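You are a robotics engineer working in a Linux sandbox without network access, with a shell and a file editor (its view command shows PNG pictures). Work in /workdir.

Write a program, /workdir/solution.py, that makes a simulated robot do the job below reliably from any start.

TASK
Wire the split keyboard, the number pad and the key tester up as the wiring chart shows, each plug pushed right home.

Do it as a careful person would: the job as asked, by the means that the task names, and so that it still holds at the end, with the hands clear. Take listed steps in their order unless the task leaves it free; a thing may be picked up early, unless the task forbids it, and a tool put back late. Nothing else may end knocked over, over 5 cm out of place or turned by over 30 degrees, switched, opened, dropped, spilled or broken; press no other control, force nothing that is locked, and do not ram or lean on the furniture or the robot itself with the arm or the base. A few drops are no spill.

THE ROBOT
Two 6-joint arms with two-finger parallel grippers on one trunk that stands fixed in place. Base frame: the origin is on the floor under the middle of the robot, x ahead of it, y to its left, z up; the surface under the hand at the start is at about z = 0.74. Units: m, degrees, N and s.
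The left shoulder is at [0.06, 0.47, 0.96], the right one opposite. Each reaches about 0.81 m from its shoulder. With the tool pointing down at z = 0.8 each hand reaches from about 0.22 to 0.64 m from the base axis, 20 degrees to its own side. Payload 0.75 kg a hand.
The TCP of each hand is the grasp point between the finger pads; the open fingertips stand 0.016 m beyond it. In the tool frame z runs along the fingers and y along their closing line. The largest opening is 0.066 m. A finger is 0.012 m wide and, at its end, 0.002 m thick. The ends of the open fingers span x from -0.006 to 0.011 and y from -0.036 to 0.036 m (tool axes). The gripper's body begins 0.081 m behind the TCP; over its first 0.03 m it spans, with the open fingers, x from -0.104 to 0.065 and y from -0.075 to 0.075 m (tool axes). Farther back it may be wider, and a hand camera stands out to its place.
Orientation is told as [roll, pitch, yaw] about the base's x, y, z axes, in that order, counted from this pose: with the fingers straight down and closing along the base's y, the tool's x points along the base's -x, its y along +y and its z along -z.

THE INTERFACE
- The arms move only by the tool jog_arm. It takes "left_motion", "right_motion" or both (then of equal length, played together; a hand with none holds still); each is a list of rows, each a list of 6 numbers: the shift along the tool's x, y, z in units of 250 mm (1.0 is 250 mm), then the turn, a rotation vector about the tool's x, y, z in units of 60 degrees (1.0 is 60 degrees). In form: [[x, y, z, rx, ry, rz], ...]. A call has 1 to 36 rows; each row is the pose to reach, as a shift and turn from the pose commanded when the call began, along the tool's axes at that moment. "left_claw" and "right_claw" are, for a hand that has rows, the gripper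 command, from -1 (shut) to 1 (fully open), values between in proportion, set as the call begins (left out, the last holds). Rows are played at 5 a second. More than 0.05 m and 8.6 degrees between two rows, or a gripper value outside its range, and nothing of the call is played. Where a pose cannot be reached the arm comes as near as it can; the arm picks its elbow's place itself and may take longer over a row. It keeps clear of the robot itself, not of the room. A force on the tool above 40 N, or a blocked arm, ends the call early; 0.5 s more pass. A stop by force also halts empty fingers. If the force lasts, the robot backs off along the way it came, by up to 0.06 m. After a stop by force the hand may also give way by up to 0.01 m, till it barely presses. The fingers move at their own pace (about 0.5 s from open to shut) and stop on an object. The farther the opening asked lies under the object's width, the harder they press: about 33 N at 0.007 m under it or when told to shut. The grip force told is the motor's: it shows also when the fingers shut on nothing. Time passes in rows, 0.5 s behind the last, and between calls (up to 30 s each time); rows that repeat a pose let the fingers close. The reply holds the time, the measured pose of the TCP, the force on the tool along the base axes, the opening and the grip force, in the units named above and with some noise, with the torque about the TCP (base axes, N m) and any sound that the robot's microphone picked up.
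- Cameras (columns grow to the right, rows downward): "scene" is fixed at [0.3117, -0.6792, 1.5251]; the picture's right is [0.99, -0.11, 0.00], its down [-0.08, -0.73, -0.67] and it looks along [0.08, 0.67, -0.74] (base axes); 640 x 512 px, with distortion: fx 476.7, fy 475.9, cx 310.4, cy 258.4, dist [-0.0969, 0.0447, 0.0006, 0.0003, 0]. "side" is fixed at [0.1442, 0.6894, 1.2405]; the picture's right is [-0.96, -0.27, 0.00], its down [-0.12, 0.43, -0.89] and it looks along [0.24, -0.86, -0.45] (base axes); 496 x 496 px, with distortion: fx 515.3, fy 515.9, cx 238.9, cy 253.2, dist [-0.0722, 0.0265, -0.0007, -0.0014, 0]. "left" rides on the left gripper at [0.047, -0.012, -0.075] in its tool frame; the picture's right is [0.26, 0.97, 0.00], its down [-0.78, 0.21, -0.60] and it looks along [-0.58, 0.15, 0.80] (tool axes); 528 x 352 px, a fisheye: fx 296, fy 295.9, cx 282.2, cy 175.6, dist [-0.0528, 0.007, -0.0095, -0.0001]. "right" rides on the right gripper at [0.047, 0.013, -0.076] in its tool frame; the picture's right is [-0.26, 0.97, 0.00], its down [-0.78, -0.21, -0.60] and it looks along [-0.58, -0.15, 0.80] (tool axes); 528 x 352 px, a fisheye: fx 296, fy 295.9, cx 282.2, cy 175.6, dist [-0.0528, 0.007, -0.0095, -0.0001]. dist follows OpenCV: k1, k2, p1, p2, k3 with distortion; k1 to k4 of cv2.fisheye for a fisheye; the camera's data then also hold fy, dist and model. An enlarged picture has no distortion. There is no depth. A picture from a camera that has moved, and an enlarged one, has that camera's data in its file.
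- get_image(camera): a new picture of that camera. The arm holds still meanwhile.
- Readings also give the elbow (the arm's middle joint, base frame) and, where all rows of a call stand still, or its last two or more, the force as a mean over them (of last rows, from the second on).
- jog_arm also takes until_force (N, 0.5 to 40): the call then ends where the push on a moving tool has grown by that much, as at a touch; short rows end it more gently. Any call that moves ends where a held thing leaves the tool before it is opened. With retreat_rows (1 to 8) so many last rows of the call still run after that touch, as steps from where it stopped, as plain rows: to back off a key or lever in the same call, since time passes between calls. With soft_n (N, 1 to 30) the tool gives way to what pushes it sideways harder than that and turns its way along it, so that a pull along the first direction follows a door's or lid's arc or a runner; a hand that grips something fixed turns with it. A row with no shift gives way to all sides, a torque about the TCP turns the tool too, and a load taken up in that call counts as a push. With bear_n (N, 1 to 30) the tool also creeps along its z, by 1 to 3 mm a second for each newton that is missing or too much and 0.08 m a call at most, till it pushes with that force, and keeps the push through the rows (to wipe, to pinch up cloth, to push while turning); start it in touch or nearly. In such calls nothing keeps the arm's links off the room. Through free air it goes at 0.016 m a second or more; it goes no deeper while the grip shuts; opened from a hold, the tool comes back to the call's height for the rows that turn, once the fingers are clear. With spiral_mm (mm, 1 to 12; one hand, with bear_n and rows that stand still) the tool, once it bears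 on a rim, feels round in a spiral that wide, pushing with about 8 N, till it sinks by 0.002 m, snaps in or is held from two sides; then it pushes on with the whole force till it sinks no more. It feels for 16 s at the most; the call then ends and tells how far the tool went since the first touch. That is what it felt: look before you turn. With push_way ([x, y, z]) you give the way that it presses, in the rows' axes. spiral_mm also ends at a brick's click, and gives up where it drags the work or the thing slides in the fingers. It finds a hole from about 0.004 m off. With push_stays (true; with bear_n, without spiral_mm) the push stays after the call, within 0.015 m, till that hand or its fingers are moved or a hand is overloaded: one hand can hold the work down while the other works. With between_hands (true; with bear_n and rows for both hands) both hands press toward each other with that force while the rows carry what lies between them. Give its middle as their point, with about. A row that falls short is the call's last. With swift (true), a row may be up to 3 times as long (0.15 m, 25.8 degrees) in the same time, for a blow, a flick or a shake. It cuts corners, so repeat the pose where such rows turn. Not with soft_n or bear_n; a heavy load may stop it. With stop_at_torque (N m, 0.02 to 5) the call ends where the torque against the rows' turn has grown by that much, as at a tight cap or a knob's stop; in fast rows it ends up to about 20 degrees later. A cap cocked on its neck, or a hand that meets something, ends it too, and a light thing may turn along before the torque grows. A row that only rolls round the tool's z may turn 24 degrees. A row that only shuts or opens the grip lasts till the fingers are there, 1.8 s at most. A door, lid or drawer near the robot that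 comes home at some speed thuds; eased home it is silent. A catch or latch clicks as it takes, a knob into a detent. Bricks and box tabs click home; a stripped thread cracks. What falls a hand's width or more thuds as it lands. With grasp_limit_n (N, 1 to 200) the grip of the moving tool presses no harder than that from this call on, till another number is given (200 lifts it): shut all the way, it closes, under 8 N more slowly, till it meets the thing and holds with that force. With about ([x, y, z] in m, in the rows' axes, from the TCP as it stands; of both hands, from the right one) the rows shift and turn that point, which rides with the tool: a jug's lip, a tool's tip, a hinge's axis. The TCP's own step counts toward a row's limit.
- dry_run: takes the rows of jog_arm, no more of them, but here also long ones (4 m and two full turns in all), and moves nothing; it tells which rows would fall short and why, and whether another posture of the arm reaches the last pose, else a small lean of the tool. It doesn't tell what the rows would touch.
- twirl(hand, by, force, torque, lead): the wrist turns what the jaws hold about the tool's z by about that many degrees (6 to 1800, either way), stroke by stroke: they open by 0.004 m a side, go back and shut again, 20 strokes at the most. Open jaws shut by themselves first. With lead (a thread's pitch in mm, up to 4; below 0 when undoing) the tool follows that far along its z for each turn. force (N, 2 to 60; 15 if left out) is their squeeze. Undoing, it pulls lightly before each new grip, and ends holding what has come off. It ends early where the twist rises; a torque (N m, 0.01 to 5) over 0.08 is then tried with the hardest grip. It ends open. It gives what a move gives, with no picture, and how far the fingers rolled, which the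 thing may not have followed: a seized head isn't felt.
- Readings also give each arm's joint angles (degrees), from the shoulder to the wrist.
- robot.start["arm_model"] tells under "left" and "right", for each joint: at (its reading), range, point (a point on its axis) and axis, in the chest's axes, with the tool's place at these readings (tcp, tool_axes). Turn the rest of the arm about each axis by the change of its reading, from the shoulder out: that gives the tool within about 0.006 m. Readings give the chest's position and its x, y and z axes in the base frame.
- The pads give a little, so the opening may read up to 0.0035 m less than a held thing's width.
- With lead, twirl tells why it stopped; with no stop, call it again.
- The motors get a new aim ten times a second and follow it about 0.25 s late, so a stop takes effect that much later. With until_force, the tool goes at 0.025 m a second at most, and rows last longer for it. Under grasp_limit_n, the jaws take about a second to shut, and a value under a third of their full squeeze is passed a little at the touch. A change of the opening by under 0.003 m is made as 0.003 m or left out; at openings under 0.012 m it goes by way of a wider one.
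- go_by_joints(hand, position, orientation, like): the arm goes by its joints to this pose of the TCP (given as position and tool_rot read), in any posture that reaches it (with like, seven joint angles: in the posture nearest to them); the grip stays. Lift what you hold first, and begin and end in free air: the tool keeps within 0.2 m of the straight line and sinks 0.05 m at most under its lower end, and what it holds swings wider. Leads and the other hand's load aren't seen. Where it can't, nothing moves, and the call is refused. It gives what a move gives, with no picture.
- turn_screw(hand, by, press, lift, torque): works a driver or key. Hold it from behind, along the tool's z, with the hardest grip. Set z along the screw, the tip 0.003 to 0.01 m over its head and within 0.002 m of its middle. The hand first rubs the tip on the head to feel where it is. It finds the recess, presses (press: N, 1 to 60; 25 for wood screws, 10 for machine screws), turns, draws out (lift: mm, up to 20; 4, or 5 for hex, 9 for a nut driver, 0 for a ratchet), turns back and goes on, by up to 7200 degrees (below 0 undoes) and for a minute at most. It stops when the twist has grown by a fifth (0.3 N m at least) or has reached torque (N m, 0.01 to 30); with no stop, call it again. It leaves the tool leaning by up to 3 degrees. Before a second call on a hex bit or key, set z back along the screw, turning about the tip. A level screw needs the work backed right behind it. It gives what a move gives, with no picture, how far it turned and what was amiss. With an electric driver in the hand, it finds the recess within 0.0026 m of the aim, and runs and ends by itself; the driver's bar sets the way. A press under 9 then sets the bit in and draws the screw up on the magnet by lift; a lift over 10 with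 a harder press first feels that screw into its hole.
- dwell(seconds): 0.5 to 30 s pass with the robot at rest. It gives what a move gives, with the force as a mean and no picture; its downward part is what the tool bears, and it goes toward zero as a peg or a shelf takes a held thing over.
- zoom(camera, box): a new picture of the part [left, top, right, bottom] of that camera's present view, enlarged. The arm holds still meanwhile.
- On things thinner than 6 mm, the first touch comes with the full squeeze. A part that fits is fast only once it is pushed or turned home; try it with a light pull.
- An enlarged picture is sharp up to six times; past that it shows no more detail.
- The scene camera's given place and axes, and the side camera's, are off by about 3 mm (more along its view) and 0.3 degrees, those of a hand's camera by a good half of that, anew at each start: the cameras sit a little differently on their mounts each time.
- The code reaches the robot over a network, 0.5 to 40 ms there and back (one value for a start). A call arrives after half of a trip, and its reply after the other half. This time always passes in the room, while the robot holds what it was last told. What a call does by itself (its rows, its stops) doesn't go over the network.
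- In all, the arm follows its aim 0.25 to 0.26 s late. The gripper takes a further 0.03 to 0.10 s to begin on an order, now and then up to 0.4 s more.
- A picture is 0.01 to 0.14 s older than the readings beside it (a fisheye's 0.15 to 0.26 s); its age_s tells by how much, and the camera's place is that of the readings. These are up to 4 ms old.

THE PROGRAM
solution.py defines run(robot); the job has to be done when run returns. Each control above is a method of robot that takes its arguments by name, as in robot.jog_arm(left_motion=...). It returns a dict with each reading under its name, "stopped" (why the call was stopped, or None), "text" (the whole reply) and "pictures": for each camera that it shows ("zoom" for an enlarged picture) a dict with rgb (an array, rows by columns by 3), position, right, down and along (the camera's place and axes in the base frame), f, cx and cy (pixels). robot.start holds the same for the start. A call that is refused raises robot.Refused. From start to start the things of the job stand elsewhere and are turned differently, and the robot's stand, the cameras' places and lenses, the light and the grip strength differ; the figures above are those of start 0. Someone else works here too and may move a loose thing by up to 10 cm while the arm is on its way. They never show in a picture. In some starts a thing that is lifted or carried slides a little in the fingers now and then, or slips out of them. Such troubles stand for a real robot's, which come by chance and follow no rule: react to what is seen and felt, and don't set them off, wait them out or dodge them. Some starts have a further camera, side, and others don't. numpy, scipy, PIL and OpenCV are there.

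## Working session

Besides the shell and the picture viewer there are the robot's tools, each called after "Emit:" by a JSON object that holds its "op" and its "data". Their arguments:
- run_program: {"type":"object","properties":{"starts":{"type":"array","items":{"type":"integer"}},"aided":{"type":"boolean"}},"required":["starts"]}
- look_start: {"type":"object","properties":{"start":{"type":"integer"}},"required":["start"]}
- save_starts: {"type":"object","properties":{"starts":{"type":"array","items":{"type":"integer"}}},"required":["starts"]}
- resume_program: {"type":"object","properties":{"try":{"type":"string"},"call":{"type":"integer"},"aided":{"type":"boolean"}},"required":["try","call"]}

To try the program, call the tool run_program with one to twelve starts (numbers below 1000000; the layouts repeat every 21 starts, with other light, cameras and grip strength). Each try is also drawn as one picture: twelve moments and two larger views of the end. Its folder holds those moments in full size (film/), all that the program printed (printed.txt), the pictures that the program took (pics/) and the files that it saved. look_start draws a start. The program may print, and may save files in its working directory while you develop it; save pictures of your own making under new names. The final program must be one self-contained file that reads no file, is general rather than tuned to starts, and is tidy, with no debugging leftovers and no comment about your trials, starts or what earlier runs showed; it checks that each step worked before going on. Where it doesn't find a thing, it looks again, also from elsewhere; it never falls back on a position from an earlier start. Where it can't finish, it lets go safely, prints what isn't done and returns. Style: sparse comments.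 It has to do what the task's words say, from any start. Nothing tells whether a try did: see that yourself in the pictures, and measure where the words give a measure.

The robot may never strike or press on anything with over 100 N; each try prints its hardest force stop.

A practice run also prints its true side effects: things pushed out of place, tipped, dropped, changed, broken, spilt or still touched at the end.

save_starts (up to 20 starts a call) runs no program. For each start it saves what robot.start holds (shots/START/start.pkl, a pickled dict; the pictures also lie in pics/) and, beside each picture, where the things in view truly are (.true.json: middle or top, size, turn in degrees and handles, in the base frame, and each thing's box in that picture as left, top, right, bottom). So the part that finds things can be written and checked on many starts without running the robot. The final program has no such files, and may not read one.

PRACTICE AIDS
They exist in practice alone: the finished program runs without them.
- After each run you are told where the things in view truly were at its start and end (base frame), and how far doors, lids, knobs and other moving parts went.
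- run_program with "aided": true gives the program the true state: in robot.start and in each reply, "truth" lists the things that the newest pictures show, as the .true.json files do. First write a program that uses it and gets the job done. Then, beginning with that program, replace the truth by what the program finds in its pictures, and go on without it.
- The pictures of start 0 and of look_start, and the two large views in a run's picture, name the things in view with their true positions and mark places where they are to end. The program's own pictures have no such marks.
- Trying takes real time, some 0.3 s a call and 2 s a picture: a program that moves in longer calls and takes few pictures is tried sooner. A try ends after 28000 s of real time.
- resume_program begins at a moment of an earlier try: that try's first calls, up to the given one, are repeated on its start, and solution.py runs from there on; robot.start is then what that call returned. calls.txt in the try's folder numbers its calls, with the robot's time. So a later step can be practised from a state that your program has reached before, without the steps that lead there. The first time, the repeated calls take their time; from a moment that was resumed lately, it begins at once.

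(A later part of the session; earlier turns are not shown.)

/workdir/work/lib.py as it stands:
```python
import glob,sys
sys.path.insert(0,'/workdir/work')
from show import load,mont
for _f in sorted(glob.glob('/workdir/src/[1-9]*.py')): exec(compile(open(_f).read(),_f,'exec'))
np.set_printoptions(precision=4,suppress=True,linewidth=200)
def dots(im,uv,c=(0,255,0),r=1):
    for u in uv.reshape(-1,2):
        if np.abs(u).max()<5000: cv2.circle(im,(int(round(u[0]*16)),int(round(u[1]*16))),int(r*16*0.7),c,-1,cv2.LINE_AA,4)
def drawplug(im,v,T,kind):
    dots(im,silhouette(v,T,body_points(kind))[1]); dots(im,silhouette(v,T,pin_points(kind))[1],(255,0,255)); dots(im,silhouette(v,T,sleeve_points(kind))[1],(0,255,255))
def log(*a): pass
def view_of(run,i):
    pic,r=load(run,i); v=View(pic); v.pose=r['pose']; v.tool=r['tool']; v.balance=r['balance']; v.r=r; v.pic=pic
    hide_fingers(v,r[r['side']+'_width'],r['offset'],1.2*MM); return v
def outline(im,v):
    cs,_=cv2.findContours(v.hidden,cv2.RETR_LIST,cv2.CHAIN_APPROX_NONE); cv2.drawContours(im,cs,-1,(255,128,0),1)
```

```bash
cd /workdir; wc -l src/*; cat work/build.sh; cat work/dev.py; cat work/t_plan.py
```

```text
  169 src/10_geometry.py
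  143 src/20_sockets.py
  247 src/30_plugs.py
  165 src/40_arm.py
   71 src/50_rig.py
  854 src/60_job.py
 1649 total
# usage: build.sh [file with extra dev lines, e.g. RESUME='/workdir/runs/X/state_0123.st' or def HOOK(w)]
cd /workdir; cat src/[1-9]*.py work/dev.py $1 > solution.py; python3 -m pyflakes solution.py 2>/dev/null; python3 -c "import ast;ast.parse(open('solution.py').read())"


import pickle, time
_log = open('log.txt', 'w')
np.set_printoptions(precision=1, suppress=True, linewidth=200)
def log(*a):
    print(' '.join(' '.join(str(x).split()) if not isinstance(x, str) else x for x in a).replace('[ ', '['), file=_log, flush=True)
_n = [0]
def keep(picture, view, rig, arm):
    d = {k: v for k, v in rig.reply.items() if k not in ('pictures', 'arm_model')}
    d.update(pose=view.pose, tool=view.tool, balance=view.balance, side=arm.side, offset=arm.finger_offset)
    p = dict(picture); p['rgb'] = cv2.imencode('.jpg', np.asarray(picture['rgb']), [1, 97, cv2.IMWRITE_JPEG_SAMPLING_FACTOR, cv2.IMWRITE_JPEG_SAMPLING_FACTOR_444])[1]
    pickle.dump((p, d), open('%03d_%s.pkl' % (_n[0], arm.side), 'wb'))
    _n[0] += 1
    return '%d call %d t %.0f' % (_n[0] - 1, _calls[0], rig.reply['time'])
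_call = Rig.call
_calls = [0]
_last = {}
def _logged(self, name, **kw):
    _calls[0] += 1
    r = _call(self, name, **kw)
    extra = [l for l in r['text'].split('\n') if not l.startswith(('left', 'right', 'chest', 'time', 'every row', 'truth')) and not (l.startswith('stops so far') and not r.get('stopped'))]
    if extra and name not in ('zoom', 'get_image'): log('   [%d %s t=%.1f]' % (_calls[0], name, self.reply['time']), *[e[:200] for e in extra])
    return r
Rig.call = _logged
_advance = Wiring.advance
def _dumping(self):
    robot, self.rig.robot, look, self.look = self.rig.robot, None, self.look, None
    plain = lambda o, skip=(): {k: v for k, v in vars(o).items() if k not in skip}
    if RESUME and not _last.get('resumed'):
        _last['resumed'] = 1
        d = pickle.load(open(RESUME, 'rb'))
        vars(self).update(d['w']); vars(self.rig).update(d['rig'])
        for o, v in zip(self.sockets + self.arms, d['s'] + d['a']): vars(o).update(v)
    else:
        pickle.dump(dict(w=plain(self, ('rig', 'arms', 'look', 'sockets', 'loose', 'held')), s=[plain(s) for s in self.sockets],
                         a=[plain(a, ('rig', 'wide')) for a in self.arms], rig=dict(snaps=self.rig.snaps, pops=self.rig.pops)), open('state_%04d.st' % _calls[0], 'wb'))
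    self.rig.robot, self.look = robot, look
    log('ROUND', self.rounds, 'call', _calls[0])
    HOOK(self)
    return _advance(self)
Wiring.advance = _dumping
_rig_init = Rig.__init__
def _resuming(self, robot):
    if RESUME:
        class R: pass
        first = pickle.load(open(RESUME.rsplit('/', 1)[0] + '/first.st', 'rb'))
        r = R(); r.start = first
        _rig_init(self, r)
        self.robot, self.reply = robot, {**first, **robot.start}
        _calls[0] = int(RESUME[-7:-3])
    else:
        first = dict(robot.start)
        _rig_init(self, robot)
    pickle.dump({k: v for k, v in first.items() if k != 'truth'}, open('first.st', 'wb'))
Rig.__init__ = _resuming
RESUME = None
def HOOK(w): pass
from lib import *
import lib,pickle,re,time,os
class A: 
    def __init__(s,sign): s.sign=sign
def harness(run):
    d=f'/workdir/runs/{run}'
    st=sorted(glob.glob(d+'/state_*.st'))
    w=Wiring.__new__(Wiring)
    w.sockets=[Socket(device, *entry) for device, (_, _, entries) in DEVICES.items() for entry in entries]
    for f in st[1:]:
        S=pickle.load(open(f,'rb'))
        if S['s'][0]['pose'] is not None: break
    for s,v in zip(w.sockets,S['s']): s.pose=v['pose']
    w.loose,w.misses,w.rounds,w.arms=[],[],0,[A(1),A(-1)]
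    pics=[]
    for l in open(d+'/log.txt'):
        if l.startswith('JOB'): break
        if l.startswith('  sockets'): pics=[]
        if l.startswith('pic'): pics.append(int(l.split()[1]))
    it=iter(pics); w.travel=lambda *a: None; w.look=lambda *a: view_of(run,next(it))
    try: w.sweep()
    except StopIteration: pass
    return w
if __name__=='__main__':
  seen=set()
  for d in sorted(glob.glob('/workdir/runs/01[89]_*')+glob.glob('/workdir/runs/02[01]_*'),key=lambda d:(int(d.split('start')[1])%21,d)):
    run=d.split('/')[-1]; lay=int(run.split('start')[1])%21
    if not glob.glob(d+'/state_*.st'): continue
    cache=f'/workdir/work/cache_{run}.pk'
    if os.path.exists(cache):
        w=Wiring.__new__(Wiring); w.sockets=[Socket(device, *entry) for device, (_, _, entries) in DEVICES.items() for entry in entries]
        poses,loose,w.crossings=pickle.load(open(cache,'rb')); w.loose=[Plug(*p) for p in loose]
        for s,p in zip(w.sockets,poses): s.pose=p
    else:
        w=harness(run); pickle.dump(([s.pose for s in w.sockets],[(p.colour,p.kind,p.pose,p.quality) for p in w.loose],w.crossings),open(cache,'wb'))
    if not w.loose: continue
    short=lambda s:s.colour[0]+{'barrel':s.name[-3],'usb_a':'A','usb_c':'C','jack':s.name[0]}[s.kind]
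    print(run,'L%d'%lay,{a[0]+b[0]:int(c) for (a,b),c in w.crossings.items() if c>1},' '.join('%s%d,%d>%d'%(short(s),p.middle()[0]*1e3,p.middle()[1]*1e3,s.pose[1,3]*1e3) for s,p in w.jobs()[:6]))
    out=[];t=time.time()
    costs=[]
    lib.log=lambda *a: costs.append(min(float(x.split()[-1]) for x in a[2:])) if a[0]=='  order' else 0
    while w.having(EMPTY):
        try: jobs=w.jobs()
        except Setback: break
        s,p=w.next_job(jobs)
        ys={e:(dict(jobs)[e].middle()[1] if e in dict(jobs) else e.pose[1,3]) for e in w.sockets}
        hook=''
        for e in w.sockets:
            if e.colour!=s.colour and (ys[e]-ys[s])*(ys[e]-s.pose[1,3])<0:
                if w.crossings[e.colour,s.colour]>5: hook+='!'+short(e)+('L' if e.state==EMPTY else '')
                w.crossings[s.colour,e.colour]=50
        h=[(short(l[0]),w.hindrance((s,p),l)) for l in jobs if l[0] is not s]
        out.append(short(s)+hook+''.join('(%s %.1f)'%x for x in h if x[1]>1.2)); s.state=HOME; w.loose.remove(p)
    print('     ',' '.join(out),'cost %.1f'%costs[0],'%.1fs'%(time.time()-t))
```

```bash
cd /workdir; cat src/60_job.py
```

```text
# The row of devices from left to right: half width, height, and the sockets' labels, kinds and places (mm).
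DEVICES = {'power pack': (30, 66, [('OUT', 'barrel', 0)]),
           'key tester': (65, 55, [('POWER', 'barrel', 42), ('USB 1', 'usb_a', 0), ('USB 2', 'usb_a', -42)]),
           'number pad': (44, 41, [('USB', 'usb_c', 0)]),
           'main half': (65, 41, [('USB', 'usb_c', 35), ('LINK', 'jack', -40)]),
           'second half': (65, 41, [('LINK', 'jack', 40)])}
CHART = {'power pack OUT': 'red', 'key tester POWER': 'red', 'key tester USB 1': 'blue', 'main half USB': 'blue',
         'key tester USB 2': 'yellow', 'number pad USB': 'yellow', 'main half LINK': 'green', 'second half LINK': 'green'}
PITCHES = range(0, -41, -4)
NO_FORCE = np.zeros(3)
CARRY_HEIGHT = TABLE + 0.048
EMPTY, STARTED, HOME = range(3)
SEATED = np.vstack([np.insert(patch(-26, 0, -6, 6, 4), 2, 5, 1), np.insert(patch(-50, -26, 0, 0, 4), 2, 2, 1)]) * MM
# Ways in which a plug may have moved in the fingers: along, up (mm) and tilted (degrees).
SLIPS = [(0, 0, 0), (0, 0, -12), (0, 0, 12), (4, 0, 0), (-4, 0, 0), (0, -4, 0), (4, 0, -12), (-4, 0, 12),
         (0, 0, -24), (0, 0, 24), (8, 0, 0), (-8, 0, 0), (-12, 0, 0), (12, 0, 0), (0, -5, 20), (0, -5, -20)]


class Setback(Exception):
    """A step did not work; the hand lets go and the job is planned anew."""


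class Socket:
    def __init__(self, device, label, kind, offset):
        self.device, self.name, self.kind, self.offset = device, f'{device} {label}', kind, offset * MM
        self.colour, self.pin = CHART[self.name], PINS[kind][0] * MM
        self.sort = (self.colour, kind)
        self.pose, self.state, self.shortfall, self.tries, self.pushes = None, EMPTY, 0.0, 0, 0

    def face(self):
        """The middle of the device's front, at the table."""
        return self.pose @ shift(0, -self.offset, -SOCKET_HEIGHTS[self.kind])


def grasp_of(kind, pitch, flipped=False, clearance=1.2 * MM):
    """The tool in a plug's frame, with the fingertips so far above the plug's underside."""
    R = tool_axes(pitch, 180 * flipped)
    back = 13.5 + (0 if flipped else 0.35 * max(0, pitch + 12))
    tips = np.c_[FINGER[:2, 0], [0, 0], FINGER[:2, 1]] * MM
    drop = ((PAD - tips) @ R.T)[:, 2].max()
    return frame(R, np.array([-back * MM, 0, drop - BODIES[kind][2] / 2 * MM + clearance]) - R @ PAD)


def stance(plug):
    """A plug's pose, leaning only as far as the fingers need to follow it; level where it stands on edge."""
    roll, pitch, yaw = angles(plug.pose)
    roll = np.sign(roll) * np.clip(abs(roll) - 7, 0, 26) * (abs(roll) < 42 or plug.kind in ROUND)
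    return frame(euler(roll, np.sign(pitch) * np.clip(abs(pitch) - 4, 0, 14), yaw), plug.pose[:3, 3])


def landing(grasp, opening, strands):
    """Where along a plug the fingers can come down with the least of other cables caught, and how much that is."""
    caught = {offset: in_fingers(shift(offset) @ grasp, opening, strands).sum() for offset in np.arange(-30, 13, 6) * MM}
    offset = min(caught, key=lambda offset: caught[offset] + abs(offset) / MM)
    return offset, caught[offset]


def distance_to(point, corners):
    corners = np.array(corners)[:, :2]
    line = corners[:-1] + np.linspace(0, 1, 20)[:, None, None] * np.diff(corners, axis=0)
    return norm(line - point[:2], axis=-1).min()


class Wiring:
    def __init__(self, robot):
        self.rig = Rig(robot)
        self.arms, self.look = self.rig.arms, self.rig.look
        self.sockets = [Socket(device, *entry) for device, (_, _, entries) in DEVICES.items() for entry in entries]
        self.surveyed, self.squared, self.rounds, self.snaps, self.pops = False, set(), 0, 0, 0
        self.loose, self.clutter, self.misses, self.held = [], [], [], None
        self.crossings, self.fumbles, self.on_edge = Counter(), Counter(), Counter()

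    def having(self, *states):
        return [socket for socket in self.sockets if socket.state in states]

    # Getting about

    def rise(self, arm, height=TABLE + 0.09):
        T = arm.pose()
        if T[2, 3] < height - 0.02:
            arm.step(shift(-0.004, 0, height - T[2, 3]) @ T, force=NO_FORCE, rest=0)

    def fly(self, arm, goal):
        """Takes an empty hand to a goal over the top of the cables; by its joints where the straight way is barred."""
        above = shift(z=max(0.01, TABLE + 0.075 - goal[2, 3])) @ goal
        for by_joints in (False, True):
            self.rise(arm)
            if by_joints or not arm.anchored:
                arm.anchor(shift(z=0.03) @ (arm.as_read(above) if by_joints else arm.reading()))
            via = [above] if norm(arm.pose()[:2, 3] - goal[:2, 3]) > 0.03 else []
            if arm.step(goal, via, claw=WIDE_OPEN) and arm.anchored:
                return
            if self.rig.reply['stopped']:
                raise Setback('the hand was stopped on its way')
        if norm(arm.pose()[:3, 3] - goal[:3, 3]) > 0.03:
            raise Setback('the hand cannot get there')

    def park(self, arm):
        goal = frame(tool_axes(5), [0.32, arm.sign * 0.36, TABLE + 0.26])
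        if norm(arm.pose()[:3, 3] - goal[:3, 3]) > 0.04:
            self.fly(arm, goal)

    def travel(self, arm, goal):
        self.park(self.arms[arm is self.arms[0]])
        self.fly(arm, goal)

    def easiest(self, goal_at):
        """The arm and the pitch that reach goal_at(pitch) best."""
        cost, k, pitch = min((arm.strain(goal_at(pitch)) + ((pitch + 16) / 12)**2, k, pitch)
                             for k, arm in enumerate(self.arms) for pitch in PITCHES[3:])
        if cost == np.inf:
            return self.arms[int(goal_at(0)[1, 3] < 0)], PITCHES[-1]
        return self.arms[k], pitch

    def obstructed(self, tool, opening):
        """Whether the hand would meet the table, a device or a plug that is in."""
        points = carry(tool, hand_points(opening))
        for socket in self.sockets:
            half_width, height, _ = DEVICES[socket.device]
            x, y, z = carry(inv(socket.face()), points).T / MM
            if ((x > -1.5) & (np.abs(y) < half_width + 8) & (z < height + 8)).any():
                return True
            if socket.state != EMPTY and in_fingers(tool, opening, carry(socket.pose, SEATED), True).any():
                return True
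        return points[:len(HAND), 2].min() < TABLE + 0.008

    # Sockets

    def sockets_in(self, arm, view, T, depth, half_width, half_height):
        """The empty sockets about T. They stand upright, which tells the hand's true tilt."""
        found = find_sockets(view, T, depth, half_width, half_height)
        if found:
            weight = 1 if view.scale(T) > 4 else 0.6
            arm.correct(weight * np.mean([turn_of(level(S)[:3, :3] @ S[:3, :3].T) for _, S in found], 0))
        found = [(kind, level(arm.pose() @ inv(view.tool) @ S)) for kind, S in found]
        log('  sockets', *['%s %s %.1f' % (k, S[:3, 3] * 1e3, heading(S)) for k, S in found], angles(arm.tilt), '%.1f' % heading(arm.spin))
        return found

    def scan(self, arm, x, z, first):
        """One hand's pass along the row. A socket that shows from two places tells the hand's true heading."""
        sightings, errors = [], []
        for y in arm.sign * np.arange(first, -0.02, -0.07):
            self.travel(arm, frame(tool_axes(-8), [x, y, z]))
            T, place = shift(x + 0.15, y, TABLE + 0.021), arm.pose()[:3, 3]
            for kind, S in self.sockets_in(arm, self.look(arm, box_points(T, -56, 56, 78, 27)), T, 56, 68, 22):
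                for other_kind, other, before in sightings:
                    seen, true = (other - S)[:3, 3] + place - before, place - before
                    if other_kind == kind and abs((other - S)[1, 3]) < 0.015 and norm(true) > 0.04:
                        errors.append(np.arctan2(np.cross(seen, true)[2], seen[:2] @ true[:2]))
                sightings.append((kind, S, place))
        error = np.median(errors or [0]) * UP
        log('  yaw', np.degrees(errors))
        arm.correct(error)
        return [(kind, frame(turned(error), place) @ shift(*-place) @ S) for kind, S, place in sightings]

    def survey(self):
        """Looks along the row till every empty socket is found."""
        found, wanted = [], self.having(EMPTY)
        for station in ((0.36, 0.83, 0.4), (0.39, 0.82, 0.43), (0.33, 0.83, 0.37), (0.27, 0.83, 0.45)):
            for kind, S in [sighting for arm in self.arms for sighting in self.scan(arm, *station)]:
                found = [(k, other) for k, other in found if norm(other[:2, 3] - S[:2, 3]) > 0.026] + [(kind, S)]
            found.sort(key=lambda item: -item[1][1, 3])
            if [kind for kind, _ in found] == [socket.kind for socket in wanted]:
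                for socket, (_, S) in zip(wanted, found):
                    if socket.pose is not None:
                        self.move_device(socket, S)
                    socket.pose = S
                self.surveyed = True
                return
        self.surveyed = all(socket.pose is not None for socket in self.sockets)
        raise Setback('not all sockets were found')

    def viewpoint(self, socket, pitch, ahead=0.0, aside=0.0, up=0.0):
        R = tool_axes(pitch, heading(socket.pose))
        height = 0.05 - SOCKET_HEIGHTS[socket.kind] + up
        T = frame(R, carry(socket.pose, [ahead - 0.035, aside, height]) - R @ PAD)
        while self.obstructed(T, WIDE_OPEN):
            T = shift(-0.002, 0, 0.004) @ T
        return T

    def move_device(self, socket, S):
        """Takes S as the socket's pose, and its neighbours along."""
        if socket.pose[0, 3] - S[0, 3] > 0.014 or abs(heading(S) - heading(socket.pose)) > 6:
            self.squared.discard(socket.device)
        change = S @ inv(socket.pose)
        for other in self.sockets:
            if other.device == socket.device:
                other.pose = level(change @ other.pose)

    def see_empty(self, arm, view, socket):
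        for kind, S in self.sockets_in(arm, view, socket.pose, 14, 22, 14):
            if kind == socket.kind and abs(S[1, 3] - socket.pose[1, 3]) < (0.021 if kind == 'usb_a' else 0.03):
                self.move_device(socket, S)
                return True
        return False

    def locate(self, arm, socket, pitch):
        """Measures an empty socket from near by, with the hand that will work on it."""
        for offset in ((0, 0, 0), (0, 0.018, 0.012), (0.015, -0.018, 0.025), (0.02, 0, 0.005)):
            self.travel(arm, self.viewpoint(socket, pitch, *offset))
            if self.see_empty(arm, self.look(arm, box_points(socket.pose, -12, 12, 32, 19)), socket):
                return
        if self.examine(socket) is None:
            self.surveyed = False
        raise Setback(f'{socket.name} is not as it was')

    def square(self, socket):
        """Slides a device back against the rail, which then holds it against the plugs."""
        corner = np.array([FINGER[0, 0], 0, FINGER[0, 1]]) * MM

        def tool_at(pitch, x):
            R, (_, y, z) = tool_axes(pitch), socket.face()[:3, 3]
            return frame(R, [x, y + 0.008 * np.sign(y) * (abs(y) < 0.04), z + 0.019] - R @ corner)

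        rail = max(other.face()[0, 3] for other in self.sockets)
        arm, pitch = self.easiest(lambda pitch: tool_at(pitch, rail))
        self.locate(arm, socket, pitch)
        x = socket.face()[0, 3]
        arm.step(tool_at(pitch, x - 0.016), [shift(z=0.03) @ tool_at(pitch, x - 0.016)], claw=0.038)
        arm.step(tool_at(pitch, x - 0.008))
        force, x = 0, carry(arm.pose(), corner)[0]
        for _ in range(50):
            pushed = arm.step(tool_at(pitch, x + 0.004), force=force * EYE[0], rest=2)
            before, x = x, carry(arm.pose(), corner)[0]
            log('  square', force, carry(arm.pose(), corner) * 1e3, np.array(arm.value('contact_force')))
            stuck = x - before < 0.0015
            if not pushed or (stuck and (force >= 17 or arm.value('contact_force')[0] < -27)):
                break
            force += 3.5 * stuck
        arm.step(tool_at(pitch, x - 0.02), [arm.pose()], force=NO_FORCE, rest=0)
        self.move_device(socket, shift(x, *socket.face()[1:3, 3]) @ inv(socket.face()) @ socket.pose)
        self.locate(arm, socket, pitch)
        self.squared.add(socket.device)

    def examine(self, socket):
        """Looks whether a socket is empty or its plug home or standing out; None where nothing could be told."""
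        arm, pitch = self.easiest(lambda pitch: self.viewpoint(socket, pitch, 0.018))
        allowed, shortfalls = (1.15 if socket.kind in ROUND else 0.85) * MM, []
        for aside, up, radius in ((0, 0, 25), (0.015, 0.015, 25), (-0.015, 0.015, 35), (0, 0.03, 55)):
            self.travel(arm, self.viewpoint(socket, pitch, 0.018, aside, up))
            view = self.look(arm, box_points(socket.pose, -20 - radius, 6, radius - 3, 12))
            shortfall = self.measure_shortfall(view, socket, radius * MM)
            if shortfall is not None:
                shortfalls.append(shortfall)
                if len(shortfalls) == 2 or not allowed - 0.2 * MM < shortfall < 2.5 * MM:
                    break
            elif not shortfalls and self.see_empty(arm, view, socket):
                socket.state = EMPTY
                return EMPTY
        if not shortfalls:
            return None
        socket.shortfall = np.mean(shortfalls)
        socket.state = HOME if socket.shortfall < allowed else STARTED
        return socket.state

    def measure_shortfall(self, view, socket, radius):
        """How far the plug in a socket stands out from being home; None where no plug shows in it."""
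        place = socket.pose[:3, 3]
        floor = Floor(view, place[:2] - radius - [0.045, 0.01], place[:2] + radius + [-0.013, 0.01], place[2])
        places = [T[:3, 3] for _, T in floor.candidates(socket.colour) if norm(T[:3, 3] - place) < radius] + [place]
        starts = [frame(euler(yaw=heading(socket.pose) + yaw), p) @ shift(x * MM)
                  for x, yaw in ((0, 0), (-5, 0), (5, 0), (0, -10), (0, 10)) for p in places]
        P, share = best_fit(view, starts, socket.sort, spread(6, 4), 3)
        if share < 0.45:
            return None
        hidden = view.hidden.copy()
        for cloud in (body_points(socket.kind), pin_points(socket.kind) * [0.2, 1, 1]):
            view.hide(view.pixels(cloud, P), 0.4 * view.scale(P))
        fits = [fit_socket(view, P @ frame(euler(yaw=yaw), [x, 0, 0]), None, spread(2, [1, 1, 2]), 1.2)
                for x in np.arange(0, socket.pin, 2 * MM) for yaw in (0, heading(inv(P) @ socket.pose))]
        S, plate = max(fits, key=lambda fit: fit[1] + likeness(view, fit[0], socket.kind)[0])
        match, view.hidden = likeness(view, S, socket.kind)[0], hidden
        front, eye = carry(inv(S), [P[:3, 3], view.pose[:3, 3]])
        on_axis = front + (eye - front) * front[2] / (front[2] - eye[2])
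        askew = BODIES[socket.kind][1] / 2 * MM * max(0, abs((inv(S) @ P)[1, 0]) - 0.02)
< truncated lines 278-565 >
...pth):
        return socket.pose @ shift(depth - socket.pin) @ inv(plug.in_hand)

    def check_hold(self, arm, plug, socket):
        tool = self.tool_for(plug, socket, socket.pin)
        x, _, z = carry(inv(socket.face()) @ tool, hand_points(arm.value('width'))).T
        overlap = SOCKET_HEIGHTS[plug.kind] + BODIES[plug.kind][2] / 2 * MM - z.min()
        if (arm.strain(tool) == np.inf or z.min() < 0.002 or ((x > -0.001) & (z < 0.072)).any()
                or overlap < (2.5 - 0.5 * socket.tries) * MM):
            raise Setback(f'the {plug.colour} plug sits badly in the fingers')

    def line_up(self, arm, plug, socket):
        """Brings the pin up to the hole, once the socket has shown past the plug."""
        seen = self.sight(arm, plug, socket, 10)
        for depth in (-0.013, -0.03, -0.02, -0.013):
            self.check_hold(arm, plug, socket)
            arm.step(self.tool_for(plug, socket, depth))
            seen = self.sight(arm, plug, socket, 7 if seen else 14) or seen
            if seen and depth == -0.013:
                break
        if not seen:
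            raise Setback(f'{socket.name} does not show past the plug')
        arm.step(self.tool_for(plug, socket, -0.009))
        for depth in (-6.5, -4.5, -3.5, -3, -2.5):
            arm.nudge(carry(plug.in_hand, [socket.pin, 0, 0]), carry(socket.pose, [depth * MM, 0, 0]), learn=depth < -4)
            if depth in (-6.5, -3.5):
                self.sight(arm, plug, socket, 3)
            tip = self.tip(arm, plug, socket)
            log('  glide', depth, tip * 1e3)
            if depth > -5 and np.abs(tip[1:]).max() < 0.8 * MM:
                break
        arm.nudge(carry(plug.in_hand, [socket.pin, 0, 0]), carry(socket.pose, [1.0 * MM, 0, 0]), learn=False)

    def snapped(self):
        return self.rig.snaps > self.snaps

    def enter(self, arm, plug, socket):
        """Steers the pin over the plate under a light push till it sinks in; gives that push, or None."""
        push, aside = 0.0, np.zeros(2)
        for _ in range(14):
            if self.snapped():
                break
            self.sight(arm, plug)
            depth, *miss = self.tip(arm, plug, socket) / MM
            log('  enter %.0f' % push, aside, np.r_[depth, miss], np.array(arm.value('contact_force')))
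            off = np.abs(miss)
            if push > 11 or (depth > 1.0 and off.max() < 3):
                return push
            if off.max() > 5:
                break
            aside = np.where(off > 0.5, aside * (aside * miss < 0) - np.clip(0.5 * np.array(miss), -1, 1), aside / 2)
            aside = np.clip(aside, [-6, -4], [6, 4])
            push = 3.0 if push < 3 or off.max() > 1.9 else push + (3.0 if off.max() < 1.2 else 1.2)
            arm.step(self.tool_for(plug, socket, (depth + 1.5) * MM), force=socket.pose[:3, :3] @ np.r_[push, aside])
        return push if self.snapped() else None

    def press(self, arm, plug, socket, push):
        """Pushes straight in, ever harder, till the plug snaps, and then once more."""
        for force in [force for force in (7, 11, 15, 18, 21, 24, 27, 30) if force > push]:
            depth, snapped = self.tip(arm, plug, socket)[0], self.snapped()
            if depth > socket.pin + 3 * MM:
                break
            push = min(push + 3, 30) if snapped else force
            arm.step(self.tool_for(plug, socket, depth + (0.7 if snapped else 1.5) * MM), force=push * socket.pose[:3, 0])
            if snapped:
                break
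        snapped = self.snapped()
        log('  pressed', '%d' % push, self.tip(arm, plug, socket) * 1e3, int(snapped))
        arm.step(arm.pose(), force=NO_FORCE, rest=1)
        if not snapped:
            self.sight(arm, plug, socket, 4)
        socket.shortfall = 0.0 if snapped else max(0.0, socket.pin - self.tip(arm, plug, socket)[0])
        socket.state = HOME if snapped else STARTED if socket.shortfall < socket.pin - 2 * MM else EMPTY

    def insert(self, arm, plug, socket):
        self.sight(arm, plug)
        self.check_hold(arm, plug, socket)
        before = self.tool_for(plug, socket, -0.022)
        above = shift(-0.008, 0, CARRY_HEIGHT - TABLE - SOCKET_HEIGHTS[socket.kind]) @ before
        if not arm.step(before, [above], pace=0.025):
            raise Setback('the hand was stopped on its way')
        self.snaps = self.rig.snaps
        for _ in range(4):
            self.line_up(arm, plug, socket)
            push = self.enter(arm, plug, socket)
            if push is not None:
                self.press(arm, plug, socket, push)
            if socket.state != EMPTY:
                return self.let_go(arm)
            log('  missed')
            arm.step(shift(*socket.pose[:3, 0] * -0.016) @ arm.pose(), force=NO_FORCE)
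        raise Setback(f'the plug did not go into {socket.name}')

    def push_again(self, socket):
        """Takes hold of a plug that stands out of its socket and pushes it home."""
        log('JOB again', socket.name, socket.shortfall * 1e3)
        socket.pushes += 1
        _, arm, pitch = min(self.ways(socket), key=lambda way: way[0])
        plug = Plug(*socket.sort, socket.pose @ shift(-socket.shortfall), 3)
        try:
            grasp = grasp_of(plug.kind, pitch)
            self.hover(arm, plug, grasp)
            goal = stance(plug) @ grasp
            self.close_on(arm, goal, goal, BODIES[plug.kind][1] * MM + 0.009)
            plug.in_hand = inv(arm.pose()) @ stance(plug)
            self.sight(arm, plug)
            socket.pose[:3, 3] = carry(arm.pose() @ plug.in_hand, [socket.shortfall, 0, 0])
            self.snaps = self.rig.snaps
            self.press(arm, plug, socket, 0)
        finally:
            self.let_go(arm)
            self.examine(socket)

    # Planning

    def hold_cost(self, arm, tool, opening):
        return np.inf if self.obstructed(tool, opening) else arm.strain(tool) + 0.3 * arm.strain(shift(z=0.04) @ tool)

    def grasp_cost(self, arm, pose, kind, pitch, flipped=False):
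        return self.hold_cost(arm, level(pose) @ grasp_of(kind, pitch, flipped), BODIES[kind][1] * MM + 0.009)

    def ways(self, socket):
        """The arms and pitches that can push a plug into this socket, as (cost, arm, pitch)."""
        liked = -16 + (0, -6, 5)[socket.tries % 3]
        ways = [(arm.strain(socket.pose @ grasp_of(socket.kind, pitch)) + ((pitch - liked) / 14)**2, arm, pitch)
                for arm in self.arms for pitch in PITCHES]
        ways = [way for way in ways if way[0] < np.inf]
        if not ways:
            raise Setback(f'{socket.name} is out of reach')
        least = min(way[0] for way in ways)
        return [(cost - least, arm, pitch) for cost, arm, pitch in ways]

    def best_way(self, pose, socket, ways):
        return min(((cost + self.grasp_cost(arm, pose, socket.kind, pitch), arm, pitch) for cost, arm, pitch in ways),
                   key=lambda way: way[0])

    def blocks(self, pose, socket):
        x, y, _ = carry(inv(socket.pose) @ pose, np.outer([6, -13, -30], EYE[0]) * MM).T
        return SOCKET_HEIGHTS[socket.kind] < 0.02 and ((x > -0.058) & (np.abs(y) < 0.02)).any()

    def free_spot(self, arm, plug, socket):
        """A clear place to lay a held plug down, from which it can be plugged into its socket."""
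        front = min(other.pose[0, 3] for other in self.sockets)
        ways, here, facing, spots = self.ways(socket), plug.middle(), heading(plug.pose), []
        yaws = (0, -40, 40) if abs(facing) < 90 else np.sign(facing) * np.array([0, 40, 80, 120])
        for back, aside, yaw in product((0.045, 0.07, 0.095, 0.12), np.arange(-0.2, 0.201, 0.02), yaws):
            middle = np.array([front - back - 0.013, here[1] + aside, TABLE + BODIES[plug.kind][2] / 2 * MM])
            spot = frame(euler(yaw=yaw), middle) @ shift(0.013)
            cost = (5 * norm(middle - here) + 12 * abs(middle[1] - socket.pose[1, 3]) + min(self.crowding(middle, plug.colour), 6)
                    + abs(yaw) / 20 + 4 * any(self.blocks(spot, other) for other in self.having(EMPTY)))
            if self.before_row(middle) and self.has_slack(socket, carry(spot, [-0.04, 0, 0]), 0.027):
                spots.append((cost, spot))
        best = (np.inf, None)
        for cost, spot in sorted(spots, key=lambda item: item[0]):
            if cost < best[0]:
                cost += self.hold_cost(arm, spot @ inv(plug.in_hand), BODIES[plug.kind][1] * MM + 0.011)
            if cost < best[0]:
                best = min(best, (cost + 2 * min(self.best_way(spot, socket, ways)[0], 8), spot), key=lambda item: item[0])
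        return best[1]

    def shift_plug(self, plug, socket):
        """Moves a plug to a better place on the table."""
        holds = [(self.grasp_cost(arm, plug.pose, plug.kind, pitch, flipped) + ((pitch + 16) / 16)**2 + 3 * flipped,
                  k, pitch, flipped) for k, arm in enumerate(self.arms) for pitch in PITCHES for flipped in (False, True)]
        if min(holds)[0] == np.inf or self.fumbles[plug.sort] % 4 == 2:
            return self.drag(plug, socket)
        _, k, pitch, flipped = min(holds)
        log('SHIFT', plug.colour, k, pitch, flipped)
        self.pick(self.arms[k], plug, socket, pitch, flipped)
        self.put_down()

    def twin(self, socket):
        return next(other for other in self.sockets if other.colour == socket.colour and other is not socket)

    def hindrance(self, job, later):
        """What it costs to do a job before another: its cable is laid over the other's plug, or the like."""
        (socket, plug), (other_socket, other) = job, later
        trail = [carry(socket.pose, [-0.055, 0, 0]), *carry(plug.pose, [[-0.055, 0, 0], [-0.11, 0, 0]])]
        cord = carry(other.pose, [[-0.035, 0, 0], [-0.11, 0, 0]])
        return (4 * max(0, 1 - distance_to(other.middle(), trail) / 0.04) + 6 * self.blocks(other.pose, socket)
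                + max(0, 1 - distance_to(carry(other_socket.pose, [-0.04, 0, 0]), trail) / 0.03)
                + 2 * max(0, 1 - distance_to(plug.middle(), cord) / 0.025))

    def jobs(self):
        """The empty sockets, each with its loose plug."""
        jobs = []
        for socket in self.having(EMPTY):
            mates = [plug for plug in self.loose if plug.sort == socket.sort and all(plug is not job[1] for job in jobs)]
            side = (socket.pose - self.twin(socket).pose)[1, 3]
            if mates:
                jobs.append((socket, max(mates, key=lambda plug: plug.middle()[1] * side)))
        if not jobs:
            raise Setback('no loose plug was found')
        return jobs

    def next_job(self, jobs):
        """The first job of the order that tangles the cables least.

        A plug that is carried over a cable which lies on top of its own hooks it, and drags its end along if that is loose.
        """
        plugs = dict(jobs)
        hindrance = {(job[0], later[0]): self.hindrance(job, later) for job, later in permutations(jobs, 2)}

        def steps(loose, layers):
            ys = {end: plugs[end].middle()[1] if end in loose else end.pose[1, 3] for end in self.sockets}
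            for socket in loose:
                passed = [end for end in self.sockets if end.colour != socket.colour
                          and (ys[end] - ys[socket]) * (ys[end] - socket.pose[1, 3]) < 0]
                rest = tuple(other for other in loose if other is not socket)
                cost = (sum(hindrance[socket, other] for other in rest) + 0.3 * (self.twin(socket) in rest) * len(loose)**0.5
                        + sum(2.5 + 4 * (end in loose) for end in passed if (end.colour, socket.colour) in layers))
                yield cost + least(rest, layers | {(socket.colour, end.colour) for end in passed}), socket

        @lru_cache(None)
        def least(loose, layers):
            return min((cost for cost, _ in steps(loose, layers)), default=0)

        layers = frozenset(pair for pair, count in self.crossings.items() if count > 5)
        costs = {socket: cost + 2 * socket.tries + 3 * max(0, 2.2 - plugs[socket].quality)
                 for cost, socket in steps(tuple(plugs), layers)}
        log('  order', sorted(layers), *['%s %.1f' % (socket.name, cost) for socket, cost in costs.items()])
        return min(jobs, key=lambda job: costs[job[0]])

    def plug_next(self):
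        self.sweep()
        jobs = self.jobs()
        socket, plug = self.next_job(jobs)
        cost, arm, pitch = self.best_way(plug.pose, socket, self.ways(socket))
        blockers = [job for job in jobs if job[1] is not plug and self.blocks(job[1].pose, socket)]
        log('JOB', socket.name, plug.pose[:3, 3] * 1e3, angles(plug.pose), '%.2f' % plug.quality, arm.side, pitch, '%.1f' % cost, len(blockers))
        socket.tries += 1
        if blockers or cost > 6 + socket.tries or self.fumbles[plug.sort] % 4 == 2:
            self.shift_plug(*(blockers[0] if blockers else (socket, plug))[::-1])
            socket.tries -= 1
            return
        self.locate(arm, socket, pitch)
        if socket.device in self.squared:
            if not self.pick(arm, plug, socket, pitch):
                return self.put_down()
            self.insert(arm, plug, socket)
            self.loose.remove(plug)
            self.examine(socket)

    def advance(self):
        """Does the next step; True once every plug has been seen home."""
        if not self.surveyed:
            self.survey()
        for device in DEVICES:
            empty = [socket for socket in self.having(EMPTY) if socket.device == device]
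            if empty and device not in self.squared:
                self.square(min(empty, key=lambda socket: abs(socket.offset)))
        started = [socket for socket in self.having(STARTED) if socket.pushes < 3]
        if self.rig.pops > self.pops or not (started or self.having(EMPTY)):
            for socket in self.having(STARTED, HOME):
                if self.examine(socket) is None:
                    socket.state = STARTED
            self.pops = self.rig.pops
            return not self.having(EMPTY) and all(socket.pushes >= 3 for socket in self.having(STARTED))
        if started:
            self.push_again(started[0])
        else:
            self.plug_next()
        return False

    def run(self):
        for self.rounds in range(48):
            try:
                if self.advance():
                    return
            except Setback as setback:
                log('SETBACK', setback)
                if self.held:
                    self.put_down()

    def withdraw(self):
        if self.held:
            self.put_down()
        for arm in self.arms:
            self.park(arm)


def run(robot):
    wiring = Wiring(robot)
    for step in (wiring.run, wiring.withdraw):
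        try:
            step()
        except (Setback, robot.Refused) as problem:
            print('Stopped:', problem)
    for socket in wiring.having(EMPTY, STARTED):
        print(f'Not done: the {socket.colour} plug is not home in {socket.name}.')
```

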